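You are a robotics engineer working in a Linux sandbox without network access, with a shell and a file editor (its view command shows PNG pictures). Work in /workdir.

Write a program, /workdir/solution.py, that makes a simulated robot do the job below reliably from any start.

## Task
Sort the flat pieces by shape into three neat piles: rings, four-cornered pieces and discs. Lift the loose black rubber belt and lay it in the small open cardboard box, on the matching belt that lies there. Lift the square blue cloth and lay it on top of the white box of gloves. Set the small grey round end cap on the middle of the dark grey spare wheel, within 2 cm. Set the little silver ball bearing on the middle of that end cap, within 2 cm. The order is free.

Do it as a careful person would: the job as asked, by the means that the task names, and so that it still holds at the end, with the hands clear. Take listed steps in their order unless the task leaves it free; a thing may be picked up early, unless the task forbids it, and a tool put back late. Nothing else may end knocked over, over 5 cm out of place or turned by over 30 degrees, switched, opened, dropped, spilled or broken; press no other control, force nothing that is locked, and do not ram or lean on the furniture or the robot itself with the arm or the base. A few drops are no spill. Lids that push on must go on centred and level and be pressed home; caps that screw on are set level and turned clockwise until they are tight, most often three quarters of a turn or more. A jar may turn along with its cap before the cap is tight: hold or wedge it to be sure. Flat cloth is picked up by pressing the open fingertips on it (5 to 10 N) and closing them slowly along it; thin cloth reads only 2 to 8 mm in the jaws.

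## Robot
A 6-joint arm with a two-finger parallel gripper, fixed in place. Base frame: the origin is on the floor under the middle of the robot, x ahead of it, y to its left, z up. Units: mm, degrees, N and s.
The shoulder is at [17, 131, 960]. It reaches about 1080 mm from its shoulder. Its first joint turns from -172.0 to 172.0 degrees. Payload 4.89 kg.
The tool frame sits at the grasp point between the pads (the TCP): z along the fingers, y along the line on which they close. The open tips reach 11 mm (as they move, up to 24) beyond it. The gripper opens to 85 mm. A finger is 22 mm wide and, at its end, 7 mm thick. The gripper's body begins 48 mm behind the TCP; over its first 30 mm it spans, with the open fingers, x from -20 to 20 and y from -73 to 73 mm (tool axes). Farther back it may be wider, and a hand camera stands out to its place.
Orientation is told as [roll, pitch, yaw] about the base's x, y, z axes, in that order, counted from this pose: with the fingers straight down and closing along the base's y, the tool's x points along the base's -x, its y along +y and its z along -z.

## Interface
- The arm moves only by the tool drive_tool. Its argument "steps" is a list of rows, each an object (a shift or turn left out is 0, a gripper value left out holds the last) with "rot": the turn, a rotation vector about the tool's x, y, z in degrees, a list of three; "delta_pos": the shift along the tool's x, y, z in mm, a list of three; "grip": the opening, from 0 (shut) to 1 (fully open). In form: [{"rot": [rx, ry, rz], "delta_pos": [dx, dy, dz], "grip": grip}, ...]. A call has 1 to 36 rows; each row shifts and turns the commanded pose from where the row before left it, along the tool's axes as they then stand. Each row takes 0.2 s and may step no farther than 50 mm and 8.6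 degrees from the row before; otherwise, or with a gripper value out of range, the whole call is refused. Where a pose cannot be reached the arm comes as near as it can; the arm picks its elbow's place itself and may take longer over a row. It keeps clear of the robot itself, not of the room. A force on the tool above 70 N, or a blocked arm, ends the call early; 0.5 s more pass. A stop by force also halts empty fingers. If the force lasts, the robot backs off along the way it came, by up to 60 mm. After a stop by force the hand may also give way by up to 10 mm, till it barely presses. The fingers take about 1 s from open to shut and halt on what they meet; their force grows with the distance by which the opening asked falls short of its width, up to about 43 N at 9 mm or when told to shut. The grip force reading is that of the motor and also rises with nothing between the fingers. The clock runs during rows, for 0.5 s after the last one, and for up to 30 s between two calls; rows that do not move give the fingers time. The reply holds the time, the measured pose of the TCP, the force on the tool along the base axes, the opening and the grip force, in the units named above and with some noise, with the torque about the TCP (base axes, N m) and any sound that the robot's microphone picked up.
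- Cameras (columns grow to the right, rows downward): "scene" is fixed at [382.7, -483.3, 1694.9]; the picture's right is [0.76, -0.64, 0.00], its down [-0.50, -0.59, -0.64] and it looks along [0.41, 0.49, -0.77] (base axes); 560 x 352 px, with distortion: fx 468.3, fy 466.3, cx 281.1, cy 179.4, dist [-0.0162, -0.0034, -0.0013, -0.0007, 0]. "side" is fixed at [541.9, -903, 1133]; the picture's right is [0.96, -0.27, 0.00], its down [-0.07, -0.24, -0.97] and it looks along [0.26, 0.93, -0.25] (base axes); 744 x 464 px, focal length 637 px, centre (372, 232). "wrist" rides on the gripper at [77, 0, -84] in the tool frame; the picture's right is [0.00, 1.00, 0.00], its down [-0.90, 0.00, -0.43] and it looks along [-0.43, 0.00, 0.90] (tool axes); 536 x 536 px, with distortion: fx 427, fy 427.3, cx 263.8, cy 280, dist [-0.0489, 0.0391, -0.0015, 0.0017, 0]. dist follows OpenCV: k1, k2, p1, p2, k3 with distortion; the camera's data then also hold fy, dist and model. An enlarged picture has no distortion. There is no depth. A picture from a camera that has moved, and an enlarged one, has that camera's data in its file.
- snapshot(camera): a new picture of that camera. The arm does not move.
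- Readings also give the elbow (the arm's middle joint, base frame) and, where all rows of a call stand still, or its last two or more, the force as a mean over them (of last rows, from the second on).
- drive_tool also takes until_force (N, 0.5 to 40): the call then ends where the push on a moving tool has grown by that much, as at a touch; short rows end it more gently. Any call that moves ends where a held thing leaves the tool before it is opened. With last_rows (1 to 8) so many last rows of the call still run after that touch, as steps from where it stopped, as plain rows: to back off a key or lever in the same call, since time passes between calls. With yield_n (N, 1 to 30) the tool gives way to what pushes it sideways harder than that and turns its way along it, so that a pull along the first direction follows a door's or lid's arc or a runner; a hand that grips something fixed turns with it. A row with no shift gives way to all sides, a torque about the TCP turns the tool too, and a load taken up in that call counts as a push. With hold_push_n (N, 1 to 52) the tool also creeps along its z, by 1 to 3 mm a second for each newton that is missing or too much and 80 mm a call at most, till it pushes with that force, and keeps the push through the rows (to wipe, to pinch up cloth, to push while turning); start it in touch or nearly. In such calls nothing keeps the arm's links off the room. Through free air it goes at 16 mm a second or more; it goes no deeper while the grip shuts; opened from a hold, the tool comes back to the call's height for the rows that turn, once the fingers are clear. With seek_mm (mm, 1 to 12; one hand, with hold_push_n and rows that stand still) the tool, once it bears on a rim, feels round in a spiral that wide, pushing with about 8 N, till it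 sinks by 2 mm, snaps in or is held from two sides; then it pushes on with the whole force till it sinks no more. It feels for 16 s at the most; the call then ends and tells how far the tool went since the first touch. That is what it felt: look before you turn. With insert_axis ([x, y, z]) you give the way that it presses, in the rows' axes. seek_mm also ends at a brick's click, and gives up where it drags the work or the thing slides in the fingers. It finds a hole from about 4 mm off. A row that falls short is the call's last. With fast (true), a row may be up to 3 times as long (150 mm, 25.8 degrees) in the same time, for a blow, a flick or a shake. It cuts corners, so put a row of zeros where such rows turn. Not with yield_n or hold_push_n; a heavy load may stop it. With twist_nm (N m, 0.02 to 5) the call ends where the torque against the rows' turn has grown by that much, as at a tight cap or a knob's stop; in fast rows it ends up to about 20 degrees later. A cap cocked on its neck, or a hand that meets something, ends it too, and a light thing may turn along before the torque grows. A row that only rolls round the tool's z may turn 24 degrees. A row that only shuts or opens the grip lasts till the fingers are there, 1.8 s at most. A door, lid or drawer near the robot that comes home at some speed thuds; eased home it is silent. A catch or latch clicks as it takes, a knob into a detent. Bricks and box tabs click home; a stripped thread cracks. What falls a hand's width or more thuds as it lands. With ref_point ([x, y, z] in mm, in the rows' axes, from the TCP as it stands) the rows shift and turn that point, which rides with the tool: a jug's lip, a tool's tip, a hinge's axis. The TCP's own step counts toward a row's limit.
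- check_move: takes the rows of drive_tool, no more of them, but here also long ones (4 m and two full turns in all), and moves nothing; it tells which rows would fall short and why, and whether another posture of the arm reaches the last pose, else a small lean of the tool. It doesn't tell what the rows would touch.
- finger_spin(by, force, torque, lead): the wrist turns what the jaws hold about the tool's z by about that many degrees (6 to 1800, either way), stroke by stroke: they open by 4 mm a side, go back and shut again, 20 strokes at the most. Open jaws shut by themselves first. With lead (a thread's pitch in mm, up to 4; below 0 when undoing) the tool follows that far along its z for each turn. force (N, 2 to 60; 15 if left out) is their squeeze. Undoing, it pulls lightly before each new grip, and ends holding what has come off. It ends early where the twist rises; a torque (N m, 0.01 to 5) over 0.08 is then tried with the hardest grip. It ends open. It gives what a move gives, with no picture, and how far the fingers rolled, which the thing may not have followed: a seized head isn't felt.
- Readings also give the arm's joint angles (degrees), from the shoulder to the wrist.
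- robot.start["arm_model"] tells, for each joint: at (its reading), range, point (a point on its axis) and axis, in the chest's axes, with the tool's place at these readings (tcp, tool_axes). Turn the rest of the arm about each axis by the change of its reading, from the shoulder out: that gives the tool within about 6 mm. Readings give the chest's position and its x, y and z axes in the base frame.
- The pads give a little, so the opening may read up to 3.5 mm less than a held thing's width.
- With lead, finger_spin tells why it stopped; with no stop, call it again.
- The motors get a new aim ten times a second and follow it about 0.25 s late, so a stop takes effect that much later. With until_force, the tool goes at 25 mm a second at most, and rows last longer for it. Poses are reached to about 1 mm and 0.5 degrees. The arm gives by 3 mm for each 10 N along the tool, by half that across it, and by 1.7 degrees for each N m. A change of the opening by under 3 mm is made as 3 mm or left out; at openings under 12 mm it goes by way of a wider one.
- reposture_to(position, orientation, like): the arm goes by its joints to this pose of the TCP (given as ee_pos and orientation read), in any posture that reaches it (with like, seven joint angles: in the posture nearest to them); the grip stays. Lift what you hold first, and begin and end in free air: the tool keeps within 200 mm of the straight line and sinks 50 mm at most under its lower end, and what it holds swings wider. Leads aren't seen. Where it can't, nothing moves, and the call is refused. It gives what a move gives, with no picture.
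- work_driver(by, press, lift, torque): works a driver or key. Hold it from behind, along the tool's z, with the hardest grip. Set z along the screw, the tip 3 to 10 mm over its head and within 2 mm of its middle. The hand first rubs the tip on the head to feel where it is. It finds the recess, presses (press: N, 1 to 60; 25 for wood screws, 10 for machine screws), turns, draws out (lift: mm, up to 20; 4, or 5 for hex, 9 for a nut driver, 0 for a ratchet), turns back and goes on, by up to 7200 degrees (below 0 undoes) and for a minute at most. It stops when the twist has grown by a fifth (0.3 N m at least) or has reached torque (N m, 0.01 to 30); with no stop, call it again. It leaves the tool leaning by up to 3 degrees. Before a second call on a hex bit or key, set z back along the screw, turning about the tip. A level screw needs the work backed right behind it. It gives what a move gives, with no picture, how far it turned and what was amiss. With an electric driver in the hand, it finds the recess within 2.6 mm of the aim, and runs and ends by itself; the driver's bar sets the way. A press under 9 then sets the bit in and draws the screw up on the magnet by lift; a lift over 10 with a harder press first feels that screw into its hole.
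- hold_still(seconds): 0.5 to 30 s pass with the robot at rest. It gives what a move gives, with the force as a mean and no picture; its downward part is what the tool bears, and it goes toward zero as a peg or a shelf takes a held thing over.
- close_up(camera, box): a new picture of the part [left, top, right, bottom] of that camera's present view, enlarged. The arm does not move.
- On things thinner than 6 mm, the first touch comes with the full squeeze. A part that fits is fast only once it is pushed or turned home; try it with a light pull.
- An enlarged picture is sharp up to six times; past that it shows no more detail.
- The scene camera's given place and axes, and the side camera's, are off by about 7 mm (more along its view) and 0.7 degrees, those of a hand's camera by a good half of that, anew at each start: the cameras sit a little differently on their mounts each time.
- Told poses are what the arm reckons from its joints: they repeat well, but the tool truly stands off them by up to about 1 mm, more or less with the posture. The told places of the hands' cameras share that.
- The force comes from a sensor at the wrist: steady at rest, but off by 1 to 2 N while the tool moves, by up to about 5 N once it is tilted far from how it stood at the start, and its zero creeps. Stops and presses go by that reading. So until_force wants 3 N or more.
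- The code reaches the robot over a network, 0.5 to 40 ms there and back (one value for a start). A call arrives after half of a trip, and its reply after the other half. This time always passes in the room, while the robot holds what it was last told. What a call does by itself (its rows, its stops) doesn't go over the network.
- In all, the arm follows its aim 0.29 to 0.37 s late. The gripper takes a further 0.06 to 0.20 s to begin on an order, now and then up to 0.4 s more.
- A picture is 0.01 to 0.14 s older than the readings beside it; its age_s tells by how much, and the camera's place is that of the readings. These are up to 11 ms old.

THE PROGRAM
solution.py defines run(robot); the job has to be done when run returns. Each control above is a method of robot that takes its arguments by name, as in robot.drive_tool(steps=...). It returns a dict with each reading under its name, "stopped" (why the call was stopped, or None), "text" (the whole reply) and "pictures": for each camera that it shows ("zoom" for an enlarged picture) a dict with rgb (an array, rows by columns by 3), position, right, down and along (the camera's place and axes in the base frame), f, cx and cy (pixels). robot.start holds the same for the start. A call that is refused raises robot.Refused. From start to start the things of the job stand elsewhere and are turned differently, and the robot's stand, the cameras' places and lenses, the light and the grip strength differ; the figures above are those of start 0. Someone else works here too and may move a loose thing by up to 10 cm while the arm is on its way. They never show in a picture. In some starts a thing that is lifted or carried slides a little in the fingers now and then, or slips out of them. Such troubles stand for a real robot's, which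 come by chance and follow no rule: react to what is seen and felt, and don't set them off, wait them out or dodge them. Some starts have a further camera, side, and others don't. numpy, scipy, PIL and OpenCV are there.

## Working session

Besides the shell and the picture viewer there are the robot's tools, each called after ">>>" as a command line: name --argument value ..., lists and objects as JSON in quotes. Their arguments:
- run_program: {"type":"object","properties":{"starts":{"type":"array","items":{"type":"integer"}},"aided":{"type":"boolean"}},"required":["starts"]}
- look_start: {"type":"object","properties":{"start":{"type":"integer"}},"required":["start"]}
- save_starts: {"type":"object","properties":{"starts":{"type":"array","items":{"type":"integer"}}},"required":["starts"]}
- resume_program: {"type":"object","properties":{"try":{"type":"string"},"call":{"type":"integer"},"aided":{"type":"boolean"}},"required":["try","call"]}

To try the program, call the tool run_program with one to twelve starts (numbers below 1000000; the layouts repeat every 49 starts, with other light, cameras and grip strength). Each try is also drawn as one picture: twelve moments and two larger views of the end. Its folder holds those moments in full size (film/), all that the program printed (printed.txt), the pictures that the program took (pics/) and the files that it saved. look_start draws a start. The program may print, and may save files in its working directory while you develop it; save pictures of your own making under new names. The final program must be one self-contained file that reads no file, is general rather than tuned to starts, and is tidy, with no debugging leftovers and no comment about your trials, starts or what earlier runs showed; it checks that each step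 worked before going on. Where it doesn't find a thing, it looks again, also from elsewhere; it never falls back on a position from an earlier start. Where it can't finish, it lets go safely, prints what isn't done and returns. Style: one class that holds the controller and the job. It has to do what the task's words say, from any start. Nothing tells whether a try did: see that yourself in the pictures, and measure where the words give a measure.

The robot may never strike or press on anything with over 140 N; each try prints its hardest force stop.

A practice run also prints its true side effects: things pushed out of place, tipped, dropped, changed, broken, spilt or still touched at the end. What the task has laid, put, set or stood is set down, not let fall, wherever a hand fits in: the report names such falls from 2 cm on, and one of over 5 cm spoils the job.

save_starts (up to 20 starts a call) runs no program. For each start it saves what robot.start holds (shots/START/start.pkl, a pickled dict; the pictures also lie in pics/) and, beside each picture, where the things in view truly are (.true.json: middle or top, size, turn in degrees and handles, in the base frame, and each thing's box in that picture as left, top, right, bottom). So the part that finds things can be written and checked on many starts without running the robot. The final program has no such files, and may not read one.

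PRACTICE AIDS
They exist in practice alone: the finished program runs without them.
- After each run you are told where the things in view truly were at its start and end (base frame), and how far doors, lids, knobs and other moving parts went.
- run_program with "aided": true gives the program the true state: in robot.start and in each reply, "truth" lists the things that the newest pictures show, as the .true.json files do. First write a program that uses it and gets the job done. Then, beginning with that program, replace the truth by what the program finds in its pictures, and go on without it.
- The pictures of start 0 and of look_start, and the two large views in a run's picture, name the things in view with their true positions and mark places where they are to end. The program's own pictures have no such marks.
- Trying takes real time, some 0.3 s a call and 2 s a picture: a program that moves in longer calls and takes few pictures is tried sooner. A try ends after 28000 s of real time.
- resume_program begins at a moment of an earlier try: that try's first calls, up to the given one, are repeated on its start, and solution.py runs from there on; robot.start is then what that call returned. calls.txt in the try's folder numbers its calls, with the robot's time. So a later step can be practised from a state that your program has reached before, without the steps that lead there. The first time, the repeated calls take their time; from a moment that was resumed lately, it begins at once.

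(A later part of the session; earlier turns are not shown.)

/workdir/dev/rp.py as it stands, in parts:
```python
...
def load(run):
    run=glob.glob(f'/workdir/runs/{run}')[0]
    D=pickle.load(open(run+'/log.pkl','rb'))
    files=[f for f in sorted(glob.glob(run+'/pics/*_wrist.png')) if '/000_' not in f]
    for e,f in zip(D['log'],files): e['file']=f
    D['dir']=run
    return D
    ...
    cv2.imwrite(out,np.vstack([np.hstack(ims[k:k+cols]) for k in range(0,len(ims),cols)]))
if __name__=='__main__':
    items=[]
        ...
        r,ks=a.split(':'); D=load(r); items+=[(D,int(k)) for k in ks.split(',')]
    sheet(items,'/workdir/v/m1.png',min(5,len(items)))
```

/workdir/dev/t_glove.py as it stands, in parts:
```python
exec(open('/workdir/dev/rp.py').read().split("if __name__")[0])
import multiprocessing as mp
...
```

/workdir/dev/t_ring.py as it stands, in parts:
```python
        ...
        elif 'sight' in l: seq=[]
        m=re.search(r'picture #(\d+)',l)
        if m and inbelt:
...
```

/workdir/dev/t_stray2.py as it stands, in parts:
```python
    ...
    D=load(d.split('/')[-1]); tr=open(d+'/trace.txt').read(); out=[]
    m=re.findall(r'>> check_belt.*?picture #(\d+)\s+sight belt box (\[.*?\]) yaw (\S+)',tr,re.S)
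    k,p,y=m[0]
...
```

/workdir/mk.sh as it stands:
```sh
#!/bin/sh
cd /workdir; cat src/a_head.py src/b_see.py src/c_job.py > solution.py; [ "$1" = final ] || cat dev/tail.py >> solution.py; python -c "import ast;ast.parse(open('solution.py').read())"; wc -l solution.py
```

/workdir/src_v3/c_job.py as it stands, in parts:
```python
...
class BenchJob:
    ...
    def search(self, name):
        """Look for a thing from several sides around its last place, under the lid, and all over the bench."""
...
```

>>> run_program --starts '[98,99,100,102,103,104,105,106,107,108]'

```text
start 98: the program ran to its end; ended at 196 s after 122 calls; force stops 0; side effects: none; picture: runs/040_start98/film.png
truly, at the start (base frame, mm): roll end cap middle [744.0, 118.0, 788.0], turned -142.0 degrees; spare wheel middle [847.0, -25.0, 791.0], turned -23.0 degrees; ball bearing middle [720.0, -115.0, 783.0], turned -3.0 degrees; new belt middle [925.0, 350.0, 786.0]; belt box middle [756.0, 337.0, 796.0], turned -148.0 degrees; microfibre cloth middle [732.0, -252.0, 783.0], its own corners [[612.0, -140.0, 783.0], [619.0, -364.0, 784.0], [845.0, -359.0, 783.0], [838.0, -135.0, 784.0]], 100% lying open; box of nitrile gloves middle [986.0, -227.0, 813.0], turned -41.0 degrees
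truly, at the end (base frame, mm): roll end cap middle [845.0, -25.0, 811.0], turned 178.0 degrees; spare wheel middle [847.0, -25.0, 791.0], turned -23.0 degrees; ball bearing middle [845.0, -24.0, 822.0], turned 85.0 degrees; new belt middle [752.0, 335.0, 804.0]; belt box middle [756.0, 337.0, 796.0], turned -148.0 degrees; microfibre cloth middle [979.0, -223.0, 850.0], its own corners [[976.0, -185.0, 849.0], [893.0, -250.0, 793.0], [891.0, -288.0, 845.0], [1026.0, -213.0, 849.0]], 49% lying open; box of nitrile gloves middle [986.0, -227.0, 813.0], turned -41.0 degrees; drill clutch ring middle [1052.0, -406.0, 978.0], turned to 60.0 degrees (shut 0.0, open 120.0); yellow direction slider middle [1009.0, -426.0, 951.0], slid to 0.0 (shut -5.0, open 5.0); drill chuck middle [1081.0, -392.0, 978.0], turned to 0.0 degrees (shut 0.0, open 360.0); brown cordless drill middle [986.0, -436.0, 916.0], turned 25.0 degrees; drill trigger middle [1023.0, -419.0, 934.0], slid to -0.0 (shut 0.0, open 8.0); sole plate screw middle [1112.0, -56.0, 828.0], turned -90.0 degrees; brown-band battery middle [1005.0, -427.0, 811.0], turned 25.0 degrees; black pen torch middle [1186.0, -250.0, 791.0], turned -90.0 degrees
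truly, parts that move: belt box lid turns from 0 (shut) to 150 (open) degrees: 150 at the start, 150 to 150 on the way, 150 at the end; worn bristle barrel turns from 0 (shut) to 360 (open) degrees: -0 at the start, -0 to -0 on the way, -0 at the end; white height cam turns from 0 (shut) to 180 (open) degrees: 0 at the start, 0 to 0 on the way, 0 at the end; new bristle barrel turns from 0 (shut) to 360 (open) degrees: 0 at the start, 0 to 0 on the way, 0 at the end; yellow direction slider slides from -5 (shut) to 5 (open) mm: 0 at the start, 0 to 0 on the way, 0 at the end; drill clutch ring turns from 0 (shut) to 120 (open) degrees: 60 at the start, 60 to 60 on the way, 60 at the end; drill chuck turns from 0 (shut) to 360 (open) degrees: 0 at the start, 0 to 0 on the way, 0 at the end; drill trigger slides from 0 (shut) to 8 (open) mm: -0 at the start, -0 to -0 on the way, -0 at the end
under 0.76
under 0.75
All four steps are done and checked.
196s 27 pictures

start 99: the program ran to its end; ended at 210 s after 122 calls; force stops 0; side effects: none; picture: runs/040_start99/film.png
truly, at the start (base frame, mm): roll end cap middle [729.0, 54.0, 788.0], turned 3.0 degrees; spare wheel middle [969.0, 140.0, 791.0], turned 128.0 degrees; ball bearing middle [759.0, -63.0, 783.0], turned 84.0 degrees; new belt middle [925.0, 400.0, 786.0]; belt box middle [783.0, 357.0, 796.0], turned -158.0 degrees; microfibre cloth middle [732.0, -202.0, 783.0], its own corners [[612.0, -90.0, 783.0], [619.0, -314.0, 784.0], [845.0, -309.0, 783.0], [838.0, -85.0, 784.0]], 100% lying open; box of nitrile gloves middle [966.0, -200.0, 813.0], turned -4.0 degrees
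truly, at the end (base frame, mm): roll end cap middle [967.0, 139.0, 811.0], turned 8.0 degrees; spare wheel middle [969.0, 140.0, 791.0], turned 129.0 degrees; ball bearing middle [969.0, 139.0, 822.0], turned -178.0 degrees; new belt middle [780.0, 360.0, 804.0]; belt box middle [783.0, 357.0, 796.0], turned -158.0 degrees; microfibre cloth middle [963.0, -196.0, 855.0], its own corners [[982.0, -179.0, 849.0], [851.0, -128.0, 847.0], [858.0, -174.0, 848.0], [991.0, -232.0, 849.0]], 55% lying open; box of nitrile gloves middle [966.0, -200.0, 813.0], turned -4.0 degrees; drill clutch ring middle [1052.0, -356.0, 978.0], turned to 60.0 degrees (shut 0.0, open 120.0); brown cordless drill middle [986.0, -386.0, 916.0], turned 25.0 degrees; drill chuck middle [1081.0, -342.0, 978.0], turned to 0.0 degrees (shut 0.0, open 360.0); drill trigger middle [1023.0, -369.0, 934.0], slid to -0.0 (shut 0.0, open 8.0); brown-band battery middle [1005.0, -377.0, 811.0], turned 25.0 degrees; sole plate screw middle [1112.0, -6.0, 828.0], turned -90.0 degrees; black pen torch middle [1186.0, -200.0, 791.0], turned -90.0 degrees
truly, parts that move: belt box lid turns from 0 (shut) to 150 (open) degrees: 150 at the start, 150 to 150 on the way, 150 at the end; worn bristle barrel turns from 0 (shut) to 360 (open) degrees: -0 at the start, -0 to -0 on the way, -0 at the end; new bristle barrel turns from 0 (shut) to 360 (open) degrees: 0 at the start, 0 to 0 on the way, 0 at the end; white height cam turns from 0 (shut) to 180 (open) degrees: 0 at the start, 0 to 0 on the way, 0 at the end; east vacuum wheel turns from 0 (shut) to 360 (open) degrees: 0 at the start, 0 to 0 on the way, 0 at the end; west vacuum wheel turns from 0 (shut) to 360 (open) degrees: -0 at the start, -0 to -0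 on the way, -0 at the end; drill trigger slides from 0 (shut) to 8 (open) mm: -0 at the start, -0 to -0 on the way, -0 at the end; drill clutch ring turns from 0 (shut) to 120 (open) degrees: 60 at the start, 60 to 60 on the way, 60 at the end
under 0.75
under 0.70
All four steps are done and checked.
210s 27 pictures

start 100: the program ran to its end; ended at 212 s after 122 calls; force stops 0; side effects: none; picture: runs/040_start100/film.png
truly, at the start (base frame, mm): roll end cap middle [734.0, 300.0, 788.0], turned -86.0 degrees; spare wheel middle [894.0, 226.0, 791.0], turned -116.0 degrees; ball bearing middle [603.0, -38.0, 783.0], turned -28.0 degrees; new belt middle [825.0, 350.0, 786.0]; belt box middle [579.0, 337.0, 796.0], turned 31.0 degrees; microfibre cloth middle [632.0, -252.0, 783.0], its own corners [[512.0, -140.0, 783.0], [518.0, -364.0, 784.0], [745.0, -359.0, 783.0], [738.0, -135.0, 784.0]], 100% lying open; box of nitrile gloves middle [839.0, -172.0, 813.0], turned 77.0 degrees; belt box lid middle [518.0, 439.0, 845.0], turned to 150.0 degrees (shut 0.0, open 150.0); boxed belt middle [579.0, 337.0, 790.0]
truly, at the end (base frame, mm): roll end cap middle [892.0, 225.0, 811.0], turned -75.0 degrees; spare wheel middle [894.0, 226.0, 791.0], turned -116.0 degrees; ball bearing middle [893.0, 225.0, 822.0], turned -8.0 degrees; new belt middle [576.0, 339.0, 804.0]; belt box middle [579.0, 337.0, 796.0], turned 31.0 degrees; microfibre cloth middle [835.0, -168.0, 850.0], its own corners [[869.0, -148.0, 849.0], [753.0, -107.0, 804.0], [755.0, -143.0, 809.0], [849.0, -211.0, 849.0]], 50% lying open; box of nitrile gloves middle [839.0, -172.0, 813.0], turned 77.0 degrees; drill clutch ring middle [952.0, -406.0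, 978.0], turned to 60.0 degrees (shut 0.0, open 120.0); drill chuck middle [981.0, -393.0, 978.0], turned to 0.0 degrees (shut 0.0, open 360.0); yellow direction slider middle [909.0, -426.0, 951.0], slid to 0.0 (shut -5.0, open 5.0); drill trigger middle [923.0, -420.0, 934.0], slid to -0.0 (shut 0.0, open 8.0); brown cordless drill middle [886.0, -437.0, 916.0], turned 25.0 degrees; sole plate screw middle [1012.0, -56.0, 828.0], turned -90.0 degrees; sole plate screw middle [1070.0, -47.0, 852.0], turned -90.0 degrees; brown-band battery middle [905.0, -428.0, 811.0], turned 25.0 degrees; black pen torch middle [1086.0, -250.0, 791.0], turned -90.0 degrees
truly, parts that move: belt box lid turns from 0 (shut) to 150 (open) degrees: 150 at the start, 150 to 150 on the way, 150 at the end; worn bristle barrel turns from 0 (shut) to 360 (open) degrees: -0 at the start, -0 to -0 on the way, -0 at the end; white height cam turns from 0 (shut) to 180 (open) degrees: 0 at the start, 0 to 0 on the way, 0 at the end; east vacuum wheel turns from 0 (shut) to 360 (open) degrees: 0 at the start, 0 to 0 on the way, 0 at the end; yellow direction slider slides from -5 (shut) to 5 (open) mm: 0 at the start, 0 to 0 on the way, 0 at the end; drill trigger slides from 0 (shut) to 8 (open) mm: -0 at the start, -0 to -0 on the way, -0 at the end; drill clutch ring turns from 0 (shut) to 120 (open) degrees: 60 at the start, 60 to 60 on the way, 60 at the end; drill chuck turns from 0 (shut) to 360 (open) degrees: 0 at the start, 0 to 0 on the way, 0 at the end
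under 0.74
under 0.74
All four steps are done and checked.
212s 27 pictures

start 102: the program ran to its end; ended at 202 s after 122 calls; force stops 0; side effects: none; picture: runs/040_start102/film.png
truly, at the start (base frame, mm): roll end cap middle [773.0, 291.0, 788.0], turned -24.0 degrees; spare wheel middle [961.0, 234.0, 791.0], turned -116.0 degrees; ball bearing middle [609.0, 252.0, 783.0], turned 102.0 degrees; new belt middle [925.0, 450.0, 786.0]; belt box middle [771.0, 634.0, 796.0], turned -149.0 degrees; microfibre cloth middle [732.0, -152.0, 783.0], its own corners [[612.0, -40.0, 783.0], [619.0, -264.0, 784.0], [845.0, -259.0, 783.0], [838.0, -35.0, 784.0]], 100% lying open; box of nitrile gloves middle [977.0, -90.0, 813.0], turned -171.0 degrees
truly, at the end (base frame, mm): roll end cap middle [958.0, 234.0, 811.0], turned -75.0 degrees; spare wheel middle [961.0, 234.0, 791.0], turned -116.0 degrees; ball bearing middle [959.0, 235.0, 822.0], turned 101.0 degrees; new belt middle [772.0, 630.0, 804.0]; belt box middle [771.0, 634.0, 796.0], turned -149.0 degrees; microfibre cloth middle [973.0, -80.0, 853.0], its own corners [[1002.0, -71.0, 849.0], [857.0, -29.0, 824.0], [860.0, -92.0, 858.0], [1006.0, -94.0, 849.0]], 55% lying open; box of nitrile gloves middle [977.0, -90.0, 813.0], turned -171.0 degrees; drill clutch ring middle [1052.0, -306.0, 978.0], turned to 60.0 degrees (shut 0.0, open 120.0); yellow direction slider middle [1009.0, -326.0, 951.0], slid to 0.0 (shut -5.0, open 5.0); drill chuck middle [1081.0, -293.0, 978.0], turned to 0.0 degrees (shut 0.0, open 360.0); brown cordless drill middle [986.0, -337.0, 916.0], turned 25.0 degrees; drill trigger middle [1023.0, -320.0, 934.0], slid to -0.0 (shut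 0.0, open 8.0); sole plate screw middle [1112.0, 44.0, 828.0], turned -90.0 degrees; brown-band battery middle [1005.0, -328.0, 811.0], turned 25.0 degrees; black pen torch middle [1186.0, -150.0, 791.0], turned -90.0 degrees
truly, parts that move: belt box lid turns from 0 (shut) to 150 (open) degrees: 150 at the start, 150 to 150 on the way, 150 at the end; worn bristle barrel turns from 0 (shut) to 360 (open) degrees: -0 at the start, -0 to -0 on the way, -0 at the end; white height cam turns from 0 (shut) to 180 (open) degrees: 0 at the start, 0 to 0 on the way, 0 at the end; west vacuum wheel turns from 0 (shut) to 360 (open) degrees: -0 at the start, -0 to -0 on the way, -0 at the end; new bristle barrel turns from 0 (shut) to 360 (open) degrees: 0 at the start, 0 to 0 on the way, 0 at the end; east vacuum wheel turns from 0 (shut) to 360 (open) degrees: 0 at the start, 0 to 0 on the way, 0 at the end; grey recline pedal turns from 0 (shut) to -14 (open) degrees: 0 at the start, 0 to 0 on the way, 0 at the end; yellow direction slider slides from -5 (shut) to 5 (open) mm: 0 at the start, 0 to 0 on the way, 0 at the end
under 0.75
under 0.74
All four steps are done and checked.
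202s 27 pictures

start 103: the program ran to its end; ended at 199 s after 122 calls; force stops 0; side effects: none; picture: runs/040_start103/film.png
truly, at the start (base frame, mm): roll end cap middle [662.0, 131.0, 788.0], turned -15.0 degrees; spare wheel middle [931.0, 95.0, 791.0], turned 41.0 degrees; ball bearing middle [854.0, 202.0, 783.0], turned -94.0 degrees; new belt middle [925.0, 350.0, 786.0]; belt box middle [637.0, 482.0, 796.0], turned -91.0 degrees; microfibre cloth middle [732.0, -252.0, 783.0], its own corners [[612.0, -140.0, 783.0], [618.0, -364.0, 784.0], [845.0, -359.0, 783.0], [838.0, -135.0, 784.0]], 100% lying open; box of nitrile gloves middle [1005.0, -229.0, 813.0], turned -109.0 degrees; boxed belt middle [637.0, 482.0, 790.0]; belt box lid middle [755.0, 481.0, 845.0], turned to 150.0 degrees (shut 0.0, open 150.0)
truly, at the end (base frame, mm): roll end cap middle [929.0, 95.0, 811.0], turned 6.0 degrees; spare wheel middle [931.0, 95.0, 791.0], turned 41.0 degrees; ball bearing middle [930.0, 95.0, 822.0], turned -106.0 degrees; new belt middle [633.0, 483.0, 804.0]; belt box middle [637.0, 482.0, 796.0], turned -91.0 degrees; microfibre cloth middle [996.0, -227.0, 850.0], its own corners [[1039.0, -214.0, 849.0], [918.0, -157.0, 806.0], [928.0, -172.0, 805.0], [1018.0, -342.0, 850.0]], 52% lying open; box of nitrile gloves middle [1005.0, -229.0, 813.0], turned -109.0 degrees; drill clutch ring middle [1052.0, -406.0, 978.0], turned to 60.0 degrees (shut 0.0, open 120.0); yellow direction slider middle [1009.0, -426.0, 951.0], slid to 0.0 (shut -5.0, open 5.0); drill chuck middle [1081.0, -393.0, 978.0], turned to 0.0 degrees (shut 0.0, open 360.0); brown cordless drill middle [986.0, -437.0, 916.0], turned 25.0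 degrees; drill trigger middle [1023.0, -420.0, 934.0], slid to -0.0 (shut 0.0, open 8.0); sole plate screw middle [1112.0, -56.0, 828.0], turned -90.0 degrees; brown-band battery middle [1005.0, -428.0, 811.0], turned 25.0 degrees; sole plate screw middle [1170.0, -47.0, 852.0], turned -90.0 degrees; black pen torch middle [1186.0, -250.0, 791.0], turned -90.0 degrees
truly, parts that move: belt box lid turns from 0 (shut) to 150 (open) degrees: 150 at the start, 150 to 150 on the way, 150 at the end; worn bristle barrel turns from 0 (shut) to 360 (open) degrees: -0 at the start, -0 to -0 on the way, -0 at the end; white height cam turns from 0 (shut) to 180 (open) degrees: 0 at the start, 0 to 0 on the way, 0 at the end; new bristle barrel turns from 0 (shut) to 360 (open) degrees: 0 at the start, 0 to 0 on the way, 0 at the end; east vacuum wheel turns from 0 (shut) to 360 (open) degrees: 0 at the start, 0 to 0 on the way, 0 at the end; west vacuum wheel turns from 0 (shut) to 360 (open) degrees: -0 at the start, -0 to -0 on the way, -0 at the end; drill trigger slides from 0 (shut) to 8 (open) mm: -0 at the start, -0 to -0 on the way, -0 at the end; drill clutch ring turns from 0 (shut) to 120 (open) degrees: 60 at the start, 60 to 60 on the way, 60 at the end
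under 0.75
under 0.77
All four steps are done and checked.
199s 27 pictures

start 104: the program ran to its end; ended at 208 s after 122 calls; force stops 0; side effects: none; picture: runs/040_start104/film.png
truly, at the start (base frame, mm): roll end cap middle [564.0, 285.0, 788.0], turned 138.0 degrees; spare wheel middle [899.0, 54.0, 791.0], turned 70.0 degrees; ball bearing middle [659.0, 57.0, 783.0], turned 110.0 degrees; new belt middle [875.0, 350.0, 786.0]; belt box middle [608.0, 475.0, 796.0], turned -112.0 degrees; microfibre cloth middle [682.0, -252.0, 783.0], its own corners [[562.0, -140.0, 783.0], [569.0, -364.0, 784.0], [795.0, -359.0, 783.0], [788.0, -135.0, 784.0]], 100% lying open; box of nitrile gloves middle [927.0, -133.0, 813.0], turned 90.0 degrees
truly, at the end (base frame, mm): roll end cap middle [898.0, 54.0, 811.0], turned 93.0 degrees; spare wheel middle [899.0, 54.0, 791.0], turned 71.0 degrees; ball bearing middle [899.0, 53.0, 822.0], turned 115.0 degrees; new belt middle [610.0, 470.0, 800.0]; belt box middle [608.0, 475.0, 796.0], turned -112.0 degrees; microfibre cloth middle [925.0, -135.0, 851.0], its own corners [[956.0, -98.0, 849.0], [836.0, -79.0, 802.0], [824.0, -159.0, 816.0], [950.0, -166.0, 848.0]], 55% lying open; box of nitrile gloves middle [927.0, -133.0, 813.0], turned 90.0 degrees; drill clutch ring middle [1002.0, -406.0, 978.0], turned to 60.0 degrees (shut 0.0, open 120.0); drill chuck middle [1031.0, -392.0, 978.0], turned to 0.0 degrees (shut 0.0, open 360.0); sole plate screw middle [1062.0, -56.0, 828.0], turned -90.0 degrees; yellow direction slider middle [959.0, -426.0, 951.0], slid to 0.0 (shut -5.0, open 5.0); drill trigger middle [973.0, -419.0, 934.0], slid to -0.0 (shut 0.0, open 8.0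); brown cordless drill middle [936.0, -436.0, 916.0], turned 25.0 degrees; sole plate screw middle [1120.0, -47.0, 852.0], turned -90.0 degrees; worn bristle barrel middle [1086.0, 91.0, 820.0], turned to -0.0 degrees (shut 0.0, open 360.0); black pen torch middle [1136.0, -250.0, 791.0], turned -90.0 degrees
truly, parts that move: belt box lid turns from 0 (shut) to 150 (open) degrees: 150 at the start, 150 to 150 on the way, 150 at the end; worn bristle barrel turns from 0 (shut) to 360 (open) degrees: -0 at the start, -0 to -0 on the way, -0 at the end; white height cam turns from 0 (shut) to 180 (open) degrees: 0 at the start, 0 to 0 on the way, 0 at the end; west vacuum wheel turns from 0 (shut) to 360 (open) degrees: -0 at the start, -0 to -0 on the way, -0 at the end; east vacuum wheel turns from 0 (shut) to 360 (open) degrees: 0 at the start, 0 to 0 on the way, 0 at the end; yellow direction slider slides from -5 (shut) to 5 (open) mm: 0 at the start, 0 to 0 on the way, 0 at the end; drill trigger slides from 0 (shut) to 8 (open) mm: -0 at the start, -0 to -0 on the way, -0 at the end; drill clutch ring turns from 0 (shut) to 120 (open) degrees: 60 at the start, 60 to 60 on the way, 60 at the end
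under 0.73
under 0.76
All four steps are done and checked.
208s 27 pictures

start 105: the program ran to its end; ended at 209 s after 122 calls; force stops 0; side effects: none; picture: runs/040_start105/film.png
truly, at the start (base frame, mm): roll end cap middle [638.0, 276.0, 788.0], turned 16.0 degrees; spare wheel middle [618.0, 71.0, 791.0], turned -46.0 degrees; ball bearing middle [529.0, 1.0, 783.0], turned -38.0 degrees; new belt middle [825.0, 400.0, 786.0]; belt box middle [616.0, 561.0, 796.0], turned -121.0 degrees; microfibre cloth middle [632.0, -202.0, 783.0], its own corners [[512.0, -90.0, 783.0], [519.0, -314.0, 784.0], [745.0, -309.0, 783.0], [738.0, -85.0, 784.0]], 100% lying open; box of nitrile gloves middle [851.0, -78.0, 813.0], turned 77.0 degrees
truly, at the end (base frame, mm): roll end cap middle [616.0, 72.0, 811.0], turned 7.0 degrees; spare wheel middle [618.0, 71.0, 791.0], turned -46.0 degrees; ball bearing middle [618.0, 72.0, 822.0], turned -30.0 degrees; new belt middle [616.0, 557.0, 804.0]; belt box middle [616.0, 561.0, 796.0], turned -121.0 degrees; microfibre cloth middle [850.0, -75.0, 849.0], its own corners [[884.0, -67.0, 849.0], [795.0, 38.0, 808.0], [731.0, -138.0, 837.0], [857.0, -115.0, 848.0]], 56% lying open; box of nitrile gloves middle [851.0, -78.0, 813.0], turned 77.0 degrees; drill clutch ring middle [952.0, -356.0, 978.0], turned to 60.0 degrees (shut 0.0, open 120.0); drill chuck middle [981.0, -342.0, 978.0], turned to 0.0 degrees (shut 0.0, open 360.0); sole plate screw middle [1012.0, -6.0, 828.0], turned -90.0 degrees; drill trigger middle [923.0, -369.0, 934.0], slid to -0.0 (shut 0.0, open 8.0); brown cordless drill middle [886.0, -386.0, 916.0], turned 25.0 degrees; sole plate screw middle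 [1070.0, 3.0, 852.0], turned -90.0 degrees; worn bristle barrel middle [1036.0, 141.0, 820.0], turned to -0.0 degrees (shut 0.0, open 360.0); brown-band battery middle [905.0, -377.0, 811.0], turned 25.0 degrees
truly, parts that move: drill clutch ring turns from 0 (shut) to 120 (open) degrees: 60 at the start, 60 to 60 on the way, 60 at the end; yellow direction slider slides from -5 (shut) to 5 (open) mm: 0 at the start, 0 to 0 on the way, 0 at the end; drill trigger slides from 0 (shut) to 8 (open) mm: -0 at the start, -0 to -0 on the way, -0 at the end; belt box lid turns from 0 (shut) to 150 (open) degrees: 150 at the start, 150 to 150 on the way, 150 at the end; worn bristle barrel turns from 0 (shut) to 360 (open) degrees: -0 at the start, -0 to -0 on the way, -0 at the end; white height cam turns from 0 (shut) to 180 (open) degrees: 0 at the start, 0 to 0 on the way, 0 at the end; west vacuum wheel turns from 0 (shut) to 360 (open) degrees: -0 at the start, -0 to -0 on the way, -0 at the end; drill chuck turns from 0 (shut) to 360 (open) degrees: 0 at the start, 0 to 0 on the way, 0 at the end
under 0.76
under 0.74
All four steps are done and checked.
209s 27 pictures

start 106: the program ran to its end; ended at 200 s after 122 calls; force stops 0; side effects: none; picture: runs/040_start106/film.png
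truly, at the start (base frame, mm): roll end cap middle [723.0, 218.0, 788.0], turned 100.0 degrees; spare wheel middle [817.0, 39.0, 791.0], turned 78.0 degrees; ball bearing middle [700.0, 20.0, 783.0], turned -95.0 degrees; new belt middle [825.0, 400.0, 786.0]; belt box middle [598.0, 376.0, 796.0], turned -106.0 degrees; microfibre cloth middle [632.0, -202.0, 783.0], its own corners [[512.0, -90.0, 783.0], [519.0, -314.0, 784.0], [745.0, -309.0, 783.0], [738.0, -85.0, 784.0]], 100% lying open; box of nitrile gloves middle [871.0, -160.0, 813.0], turned -7.0 degrees; boxed belt middle [598.0, 376.0, 790.0]; belt box lid middle [712.0, 344.0, 845.0], turned to 150.0 degrees (shut 0.0, open 150.0)
truly, at the end (base frame, mm): roll end cap middle [817.0, 39.0, 811.0], turned 3.0 degrees; spare wheel middle [817.0, 39.0, 791.0], turned 78.0 degrees; ball bearing middle [817.0, 39.0, 822.0], turned -92.0 degrees; new belt middle [605.0, 374.0, 804.0]; belt box middle [598.0, 376.0, 796.0], turned -106.0 degrees; microfibre cloth middle [869.0, -152.0, 853.0], its own corners [[896.0, -149.0, 849.0], [765.0, -70.0, 837.0], [752.0, -172.0, 858.0], [905.0, -171.0, 848.0]], 59% lying open; box of nitrile gloves middle [871.0, -160.0, 813.0], turned -6.0 degrees; drill clutch ring middle [952.0, -356.0, 978.0], turned to 60.0 degrees (shut 0.0, open 120.0); drill chuck middle [981.0, -342.0, 978.0], turned to 0.0 degrees (shut 0.0, open 360.0); yellow direction slider middle [909.0, -376.0, 951.0], slid to 0.0 (shut -5.0, open 5.0); drill trigger middle [923.0, -369.0, 934.0], slid to -0.0 (shut 0.0, open 8.0); brown cordless drill middle [886.0, -386.0, 916.0], turned 25.0 degrees; sole plate screw middle [1012.0, -6.0, 828.0], turned -90.0 degrees; brown-band battery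 middle [905.0, -377.0, 811.0], turned 25.0 degrees; black pen torch middle [1086.0, -200.0, 791.0], turned -90.0 degrees
truly, parts that move: belt box lid turns from 0 (shut) to 150 (open) degrees: 150 at the start, 150 to 150 on the way, 150 at the end; yellow direction slider slides from -5 (shut) to 5 (open) mm: 0 at the start, 0 to 0 on the way, 0 at the end; drill trigger slides from 0 (shut) to 8 (open) mm: -0 at the start, -0 to -0 on the way, -0 at the end; drill clutch ring turns from 0 (shut) to 120 (open) degrees: 60 at the start, 60 to 60 on the way, 60 at the end; worn bristle barrel turns from 0 (shut) to 360 (open) degrees: -0 at the start, -0 to -0 on the way, -0 at the end; white height cam turns from 0 (shut) to 180 (open) degrees: 0 at the start, 0 to 0 on the way, 0 at the end; west vacuum wheel turns from 0 (shut) to 360 (open) degrees: -0 at the start, -0 to -0 on the way, -0 at the end; east vacuum wheel turns from 0 (shut) to 360 (open) degrees: 0 at the start, 0 to 0 on the way, 0 at the end
under 0.78
under 0.74
All four steps are done and checked.
200s 27 pictures

start 107: the program ran to its end; ended at 227 s after 144 calls; force stops 0; side effects: none; picture: runs/040_start107/film.png
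truly, at the start (base frame, mm): roll end cap middle [743.0, -51.0, 788.0], turned -154.0 degrees; spare wheel middle [871.0, 142.0, 791.0], turned 128.0 degrees; ball bearing middle [646.0, 186.0, 783.0], turned 163.0 degrees; new belt middle [925.0, 350.0, 786.0]; belt box middle [670.0, 310.0, 796.0], turned 146.0 degrees; microfibre cloth middle [732.0, -252.0, 783.0], its own corners [[612.0, -140.0, 783.0], [618.0, -364.0, 784.0], [845.0, -359.0, 783.0], [838.0, -135.0, 784.0]], 100% lying open; box of nitrile gloves middle [959.0, -181.0, 813.0], turned -80.0 degrees; belt box lid middle [604.0, 212.0, 845.0], turned to 150.0 degrees (shut 0.0, open 150.0); boxed belt middle [670.0, 310.0, 790.0]
truly, at the end (base frame, mm): roll end cap middle [868.0, 141.0, 811.0], turned -171.0 degrees; spare wheel middle [871.0, 142.0, 791.0], turned 128.0 degrees; ball bearing middle [869.0, 141.0, 822.0], turned -127.0 degrees; new belt middle [671.0, 305.0, 801.0]; belt box middle [670.0, 310.0, 796.0], turned 146.0 degrees; microfibre cloth middle [958.0, -175.0, 849.0], its own corners [[978.0, -156.0, 849.0], [867.0, -126.0, 799.0], [851.0, -210.0, 844.0], [1009.0, -158.0, 849.0]], 50% lying open; box of nitrile gloves middle [959.0, -181.0, 813.0], turned -80.0 degrees; drill clutch ring middle [1052.0, -406.0, 978.0], turned to 60.0 degrees (shut 0.0, open 120.0); yellow direction slider middle [1009.0, -426.0, 951.0], slid to 0.0 (shut -5.0, open 5.0); drill chuck middle [1081.0, -393.0, 978.0], turned to 0.0 degrees (shut 0.0, open 360.0); brown cordless drill middle [986.0, -437.0, 916.0], turned 25.0 degrees; drill trigger middle [1023.0, -420.0, 934.0], slid to -0.0 (shut 0.0, open 8.0); sole plate screw middle [1112.0, -56.0, 828.0], turned -90.0 degrees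; brown-band battery middle [1005.0, -428.0, 811.0], turned 25.0 degrees
truly, parts that move: belt box lid turns from 0 (shut) to 150 (open) degrees: 150 at the start, 150 to 150 on the way, 150 at the end; worn bristle barrel turns from 0 (shut) to 360 (open) degrees: -0 at the start, -0 to -0 on the way, -0 at the end; white height cam turns from 0 (shut) to 180 (open) degrees: 0 at the start, 0 to 0 on the way, 0 at the end; west vacuum wheel turns from 0 (shut) to 360 (open) degrees: -0 at the start, -0 to -0 on the way, -0 at the end; drill clutch ring turns from 0 (shut) to 120 (open) degrees: 60 at the start, 60 to 60 on the way, 60 at the end; drill chuck turns from 0 (shut) to 360 (open) degrees: 0 at the start, 0 to 0 on the way, 0 at the end; yellow direction slider slides from -5 (shut) to 5 (open) mm: 0 at the start, 0 to 0 on the way, 0 at the end; drill trigger slides from 0 (shut) to 8 (open) mm: -0 at the start, -0 to -0 on the way, -0 at the end
under 0.75
117s search bearing
under 0.74
All four steps are done and checked.
227s 31 pictures

start 108: the program ran to its end; ended at 208 s after 122 calls; force stops 0; side effects: none; picture: runs/040_start108/film.png
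truly, at the start (base frame, mm): roll end cap middle [513.0, 128.0, 788.0], turned 37.0 degrees; spare wheel middle [735.0, 265.0, 791.0], turned -20.0 degrees; ball bearing middle [564.0, -17.0, 783.0], turned 171.0 degrees; new belt middle [825.0, 400.0, 786.0]; belt box middle [567.0, 548.0, 796.0], turned -131.0 degrees; microfibre cloth middle [632.0, -202.0, 783.0], its own corners [[512.0, -90.0, 783.0], [519.0, -314.0, 784.0], [745.0, -309.0, 783.0], [738.0, -85.0, 784.0]], 100% lying open; box of nitrile gloves middle [877.0, -158.0, 813.0], turned -161.0 degrees
truly, at the end (base frame, mm): roll end cap middle [734.0, 264.0, 811.0], turned 22.0 degrees; spare wheel middle [735.0, 265.0, 791.0], turned -20.0 degrees; ball bearing middle [734.0, 265.0, 822.0], turned -168.0 degrees; new belt middle [567.0, 545.0, 804.0]; belt box middle [567.0, 548.0, 796.0], turned -131.0 degrees; microfibre cloth middle [872.0, -162.0, 854.0], its own corners [[895.0, -130.0, 849.0], [741.0, -132.0, 848.0], [766.0, -213.0, 848.0], [909.0, -175.0, 848.0]], 60% lying open; box of nitrile gloves middle [877.0, -158.0, 813.0], turned -161.0 degrees; drill clutch ring middle [952.0, -356.0, 978.0], turned to 60.0 degrees (shut 0.0, open 120.0); drill chuck middle [981.0, -342.0, 978.0], turned to 0.0 degrees (shut 0.0, open 360.0); yellow direction slider middle [909.0, -376.0, 951.0], slid to 0.0 (shut -5.0, open 5.0); drill trigger middle [923.0, -369.0, 934.0], slid to -0.0 (shut 0.0, open 8.0); brown cordless drill middle [886.0, -386.0, 916.0], turned 25.0 degrees; sole plate screw middle [1012.0, -6.0, 828.0], turned -90.0 degrees; brown-band battery middle [905.0, -377.0, 811.0], turned 25.0 degrees; black pen torch middle [1086.0, -200.0, 791.0], turned -90.0 degrees
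truly, parts that move: drill trigger slides from 0 (shut) to 8 (open) mm: -0 at the start, -0 to -0 on the way, -0 at the end; drill clutch ring turns from 0 (shut) to 120 (open) degrees: 60 at the start, 60 to 60 on the way, 60 at the end; yellow direction slider slides from -5 (shut) to 5 (open) mm: 0 at the start, 0 to 0 on the way, 0 at the end; belt box lid turns from 0 (shut) to 150 (open) degrees: 150 at the start, 150 to 150 on the way, 150 at the end; worn bristle barrel turns from 0 (shut) to 360 (open) degrees: -0 at the start, -0 to -0 on the way, -0 at the end; white height cam turns from 0 (shut) to 180 (open) degrees: 0 at the start, 0 to 0 on the way, 0 at the end; west vacuum wheel turns from 0 (shut) to 360 (open) degrees: -0 at the start, -0 to -0 on the way, -0 at the end; grey recline pedal turns from 0 (shut) to -14 (open) degrees: 0 at the start, 0 to 0 on the way, 0 at the end
under 0.76
under 0.73
All four steps are done and checked.
208s 27 pictures
```

```bash
cd /workdir; for s in 104 106 107; do grep -n -A4 ">> check_belt" runs/040_start$s/trace.txt | grep picture | tail -1; done; python - <<'EOF'
exec(open('/workdir/dev/rp.py').read().split("if __name__")[0])
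import re
ims=[]
for s in (98,99,100,102,103,104,105,106,107,108):
    t=open(f'/workdir/runs/040_start{s}/trace.txt').read()
    k=int(re.search(r'picture #(\d+)',t[t.rindex('>> check_belt'):]).group(1))
    D=load(f'040_start{s}'); im=cv2.imread(D['log'][k]['file'])[130:430,118:418].copy()
    cv2.putText(im,str(s),(3,16),0,.55,(0,255,255),2); ims.append(im)
cv2.imwrite('/workdir/v/m1.png',np.vstack([np.hstack(ims[:5]),np.hstack(ims[5:])]))
EOF
```

```text
112-   198.0 picture #23
112-   190.2 picture #23
135-   218.7 picture #27
```

View /workdir/v/m1.png

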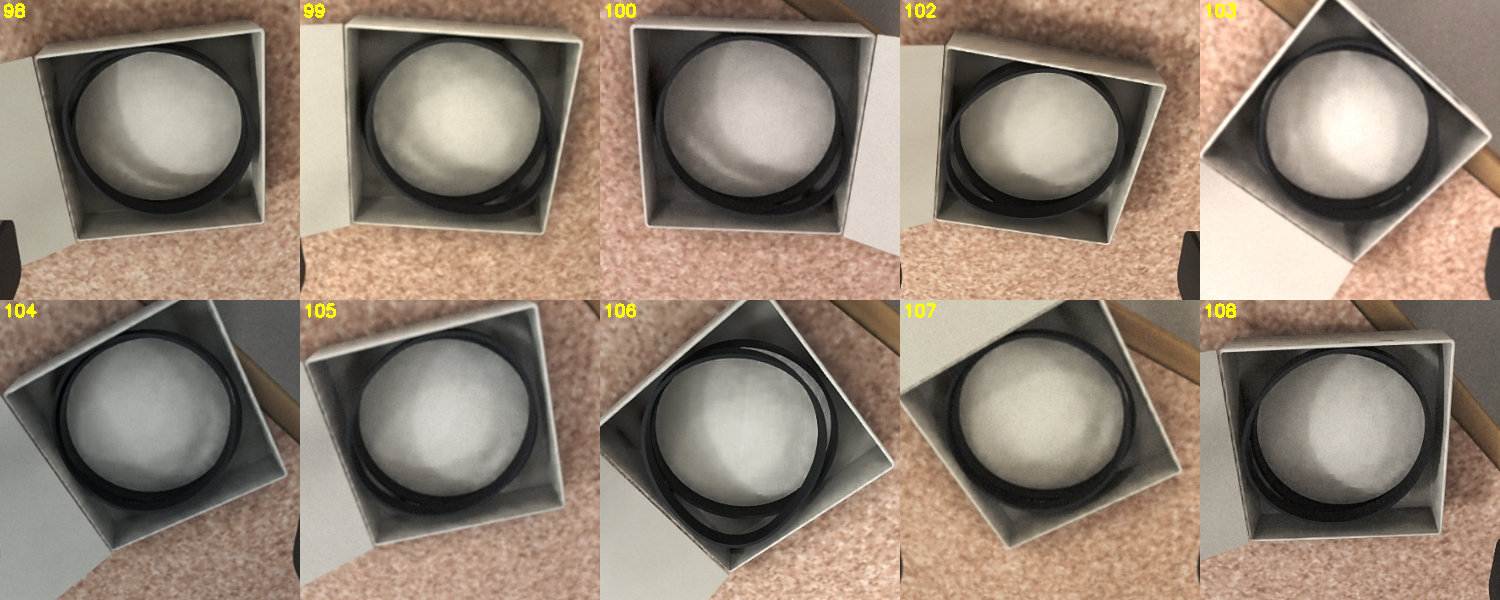

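```bash
cd /workdir; ./mk.sh final; md5sum solution.py; python -c "print([(n,n%49) for n in (49011,98012,147013,196014,245015,294016,343017,392018,441019,490020,539021,588022)])"
```

```text
1190 solution.py
5505ebe542b7070e28467e4a85a378fd  solution.py
[(49011, 11), (98012, 12), (147013, 13), (196014, 14), (245015, 15), (294016, 16), (343017, 17), (392018, 18), (441019, 19), (490020, 20), (539021, 21), (588022, 22)]
```

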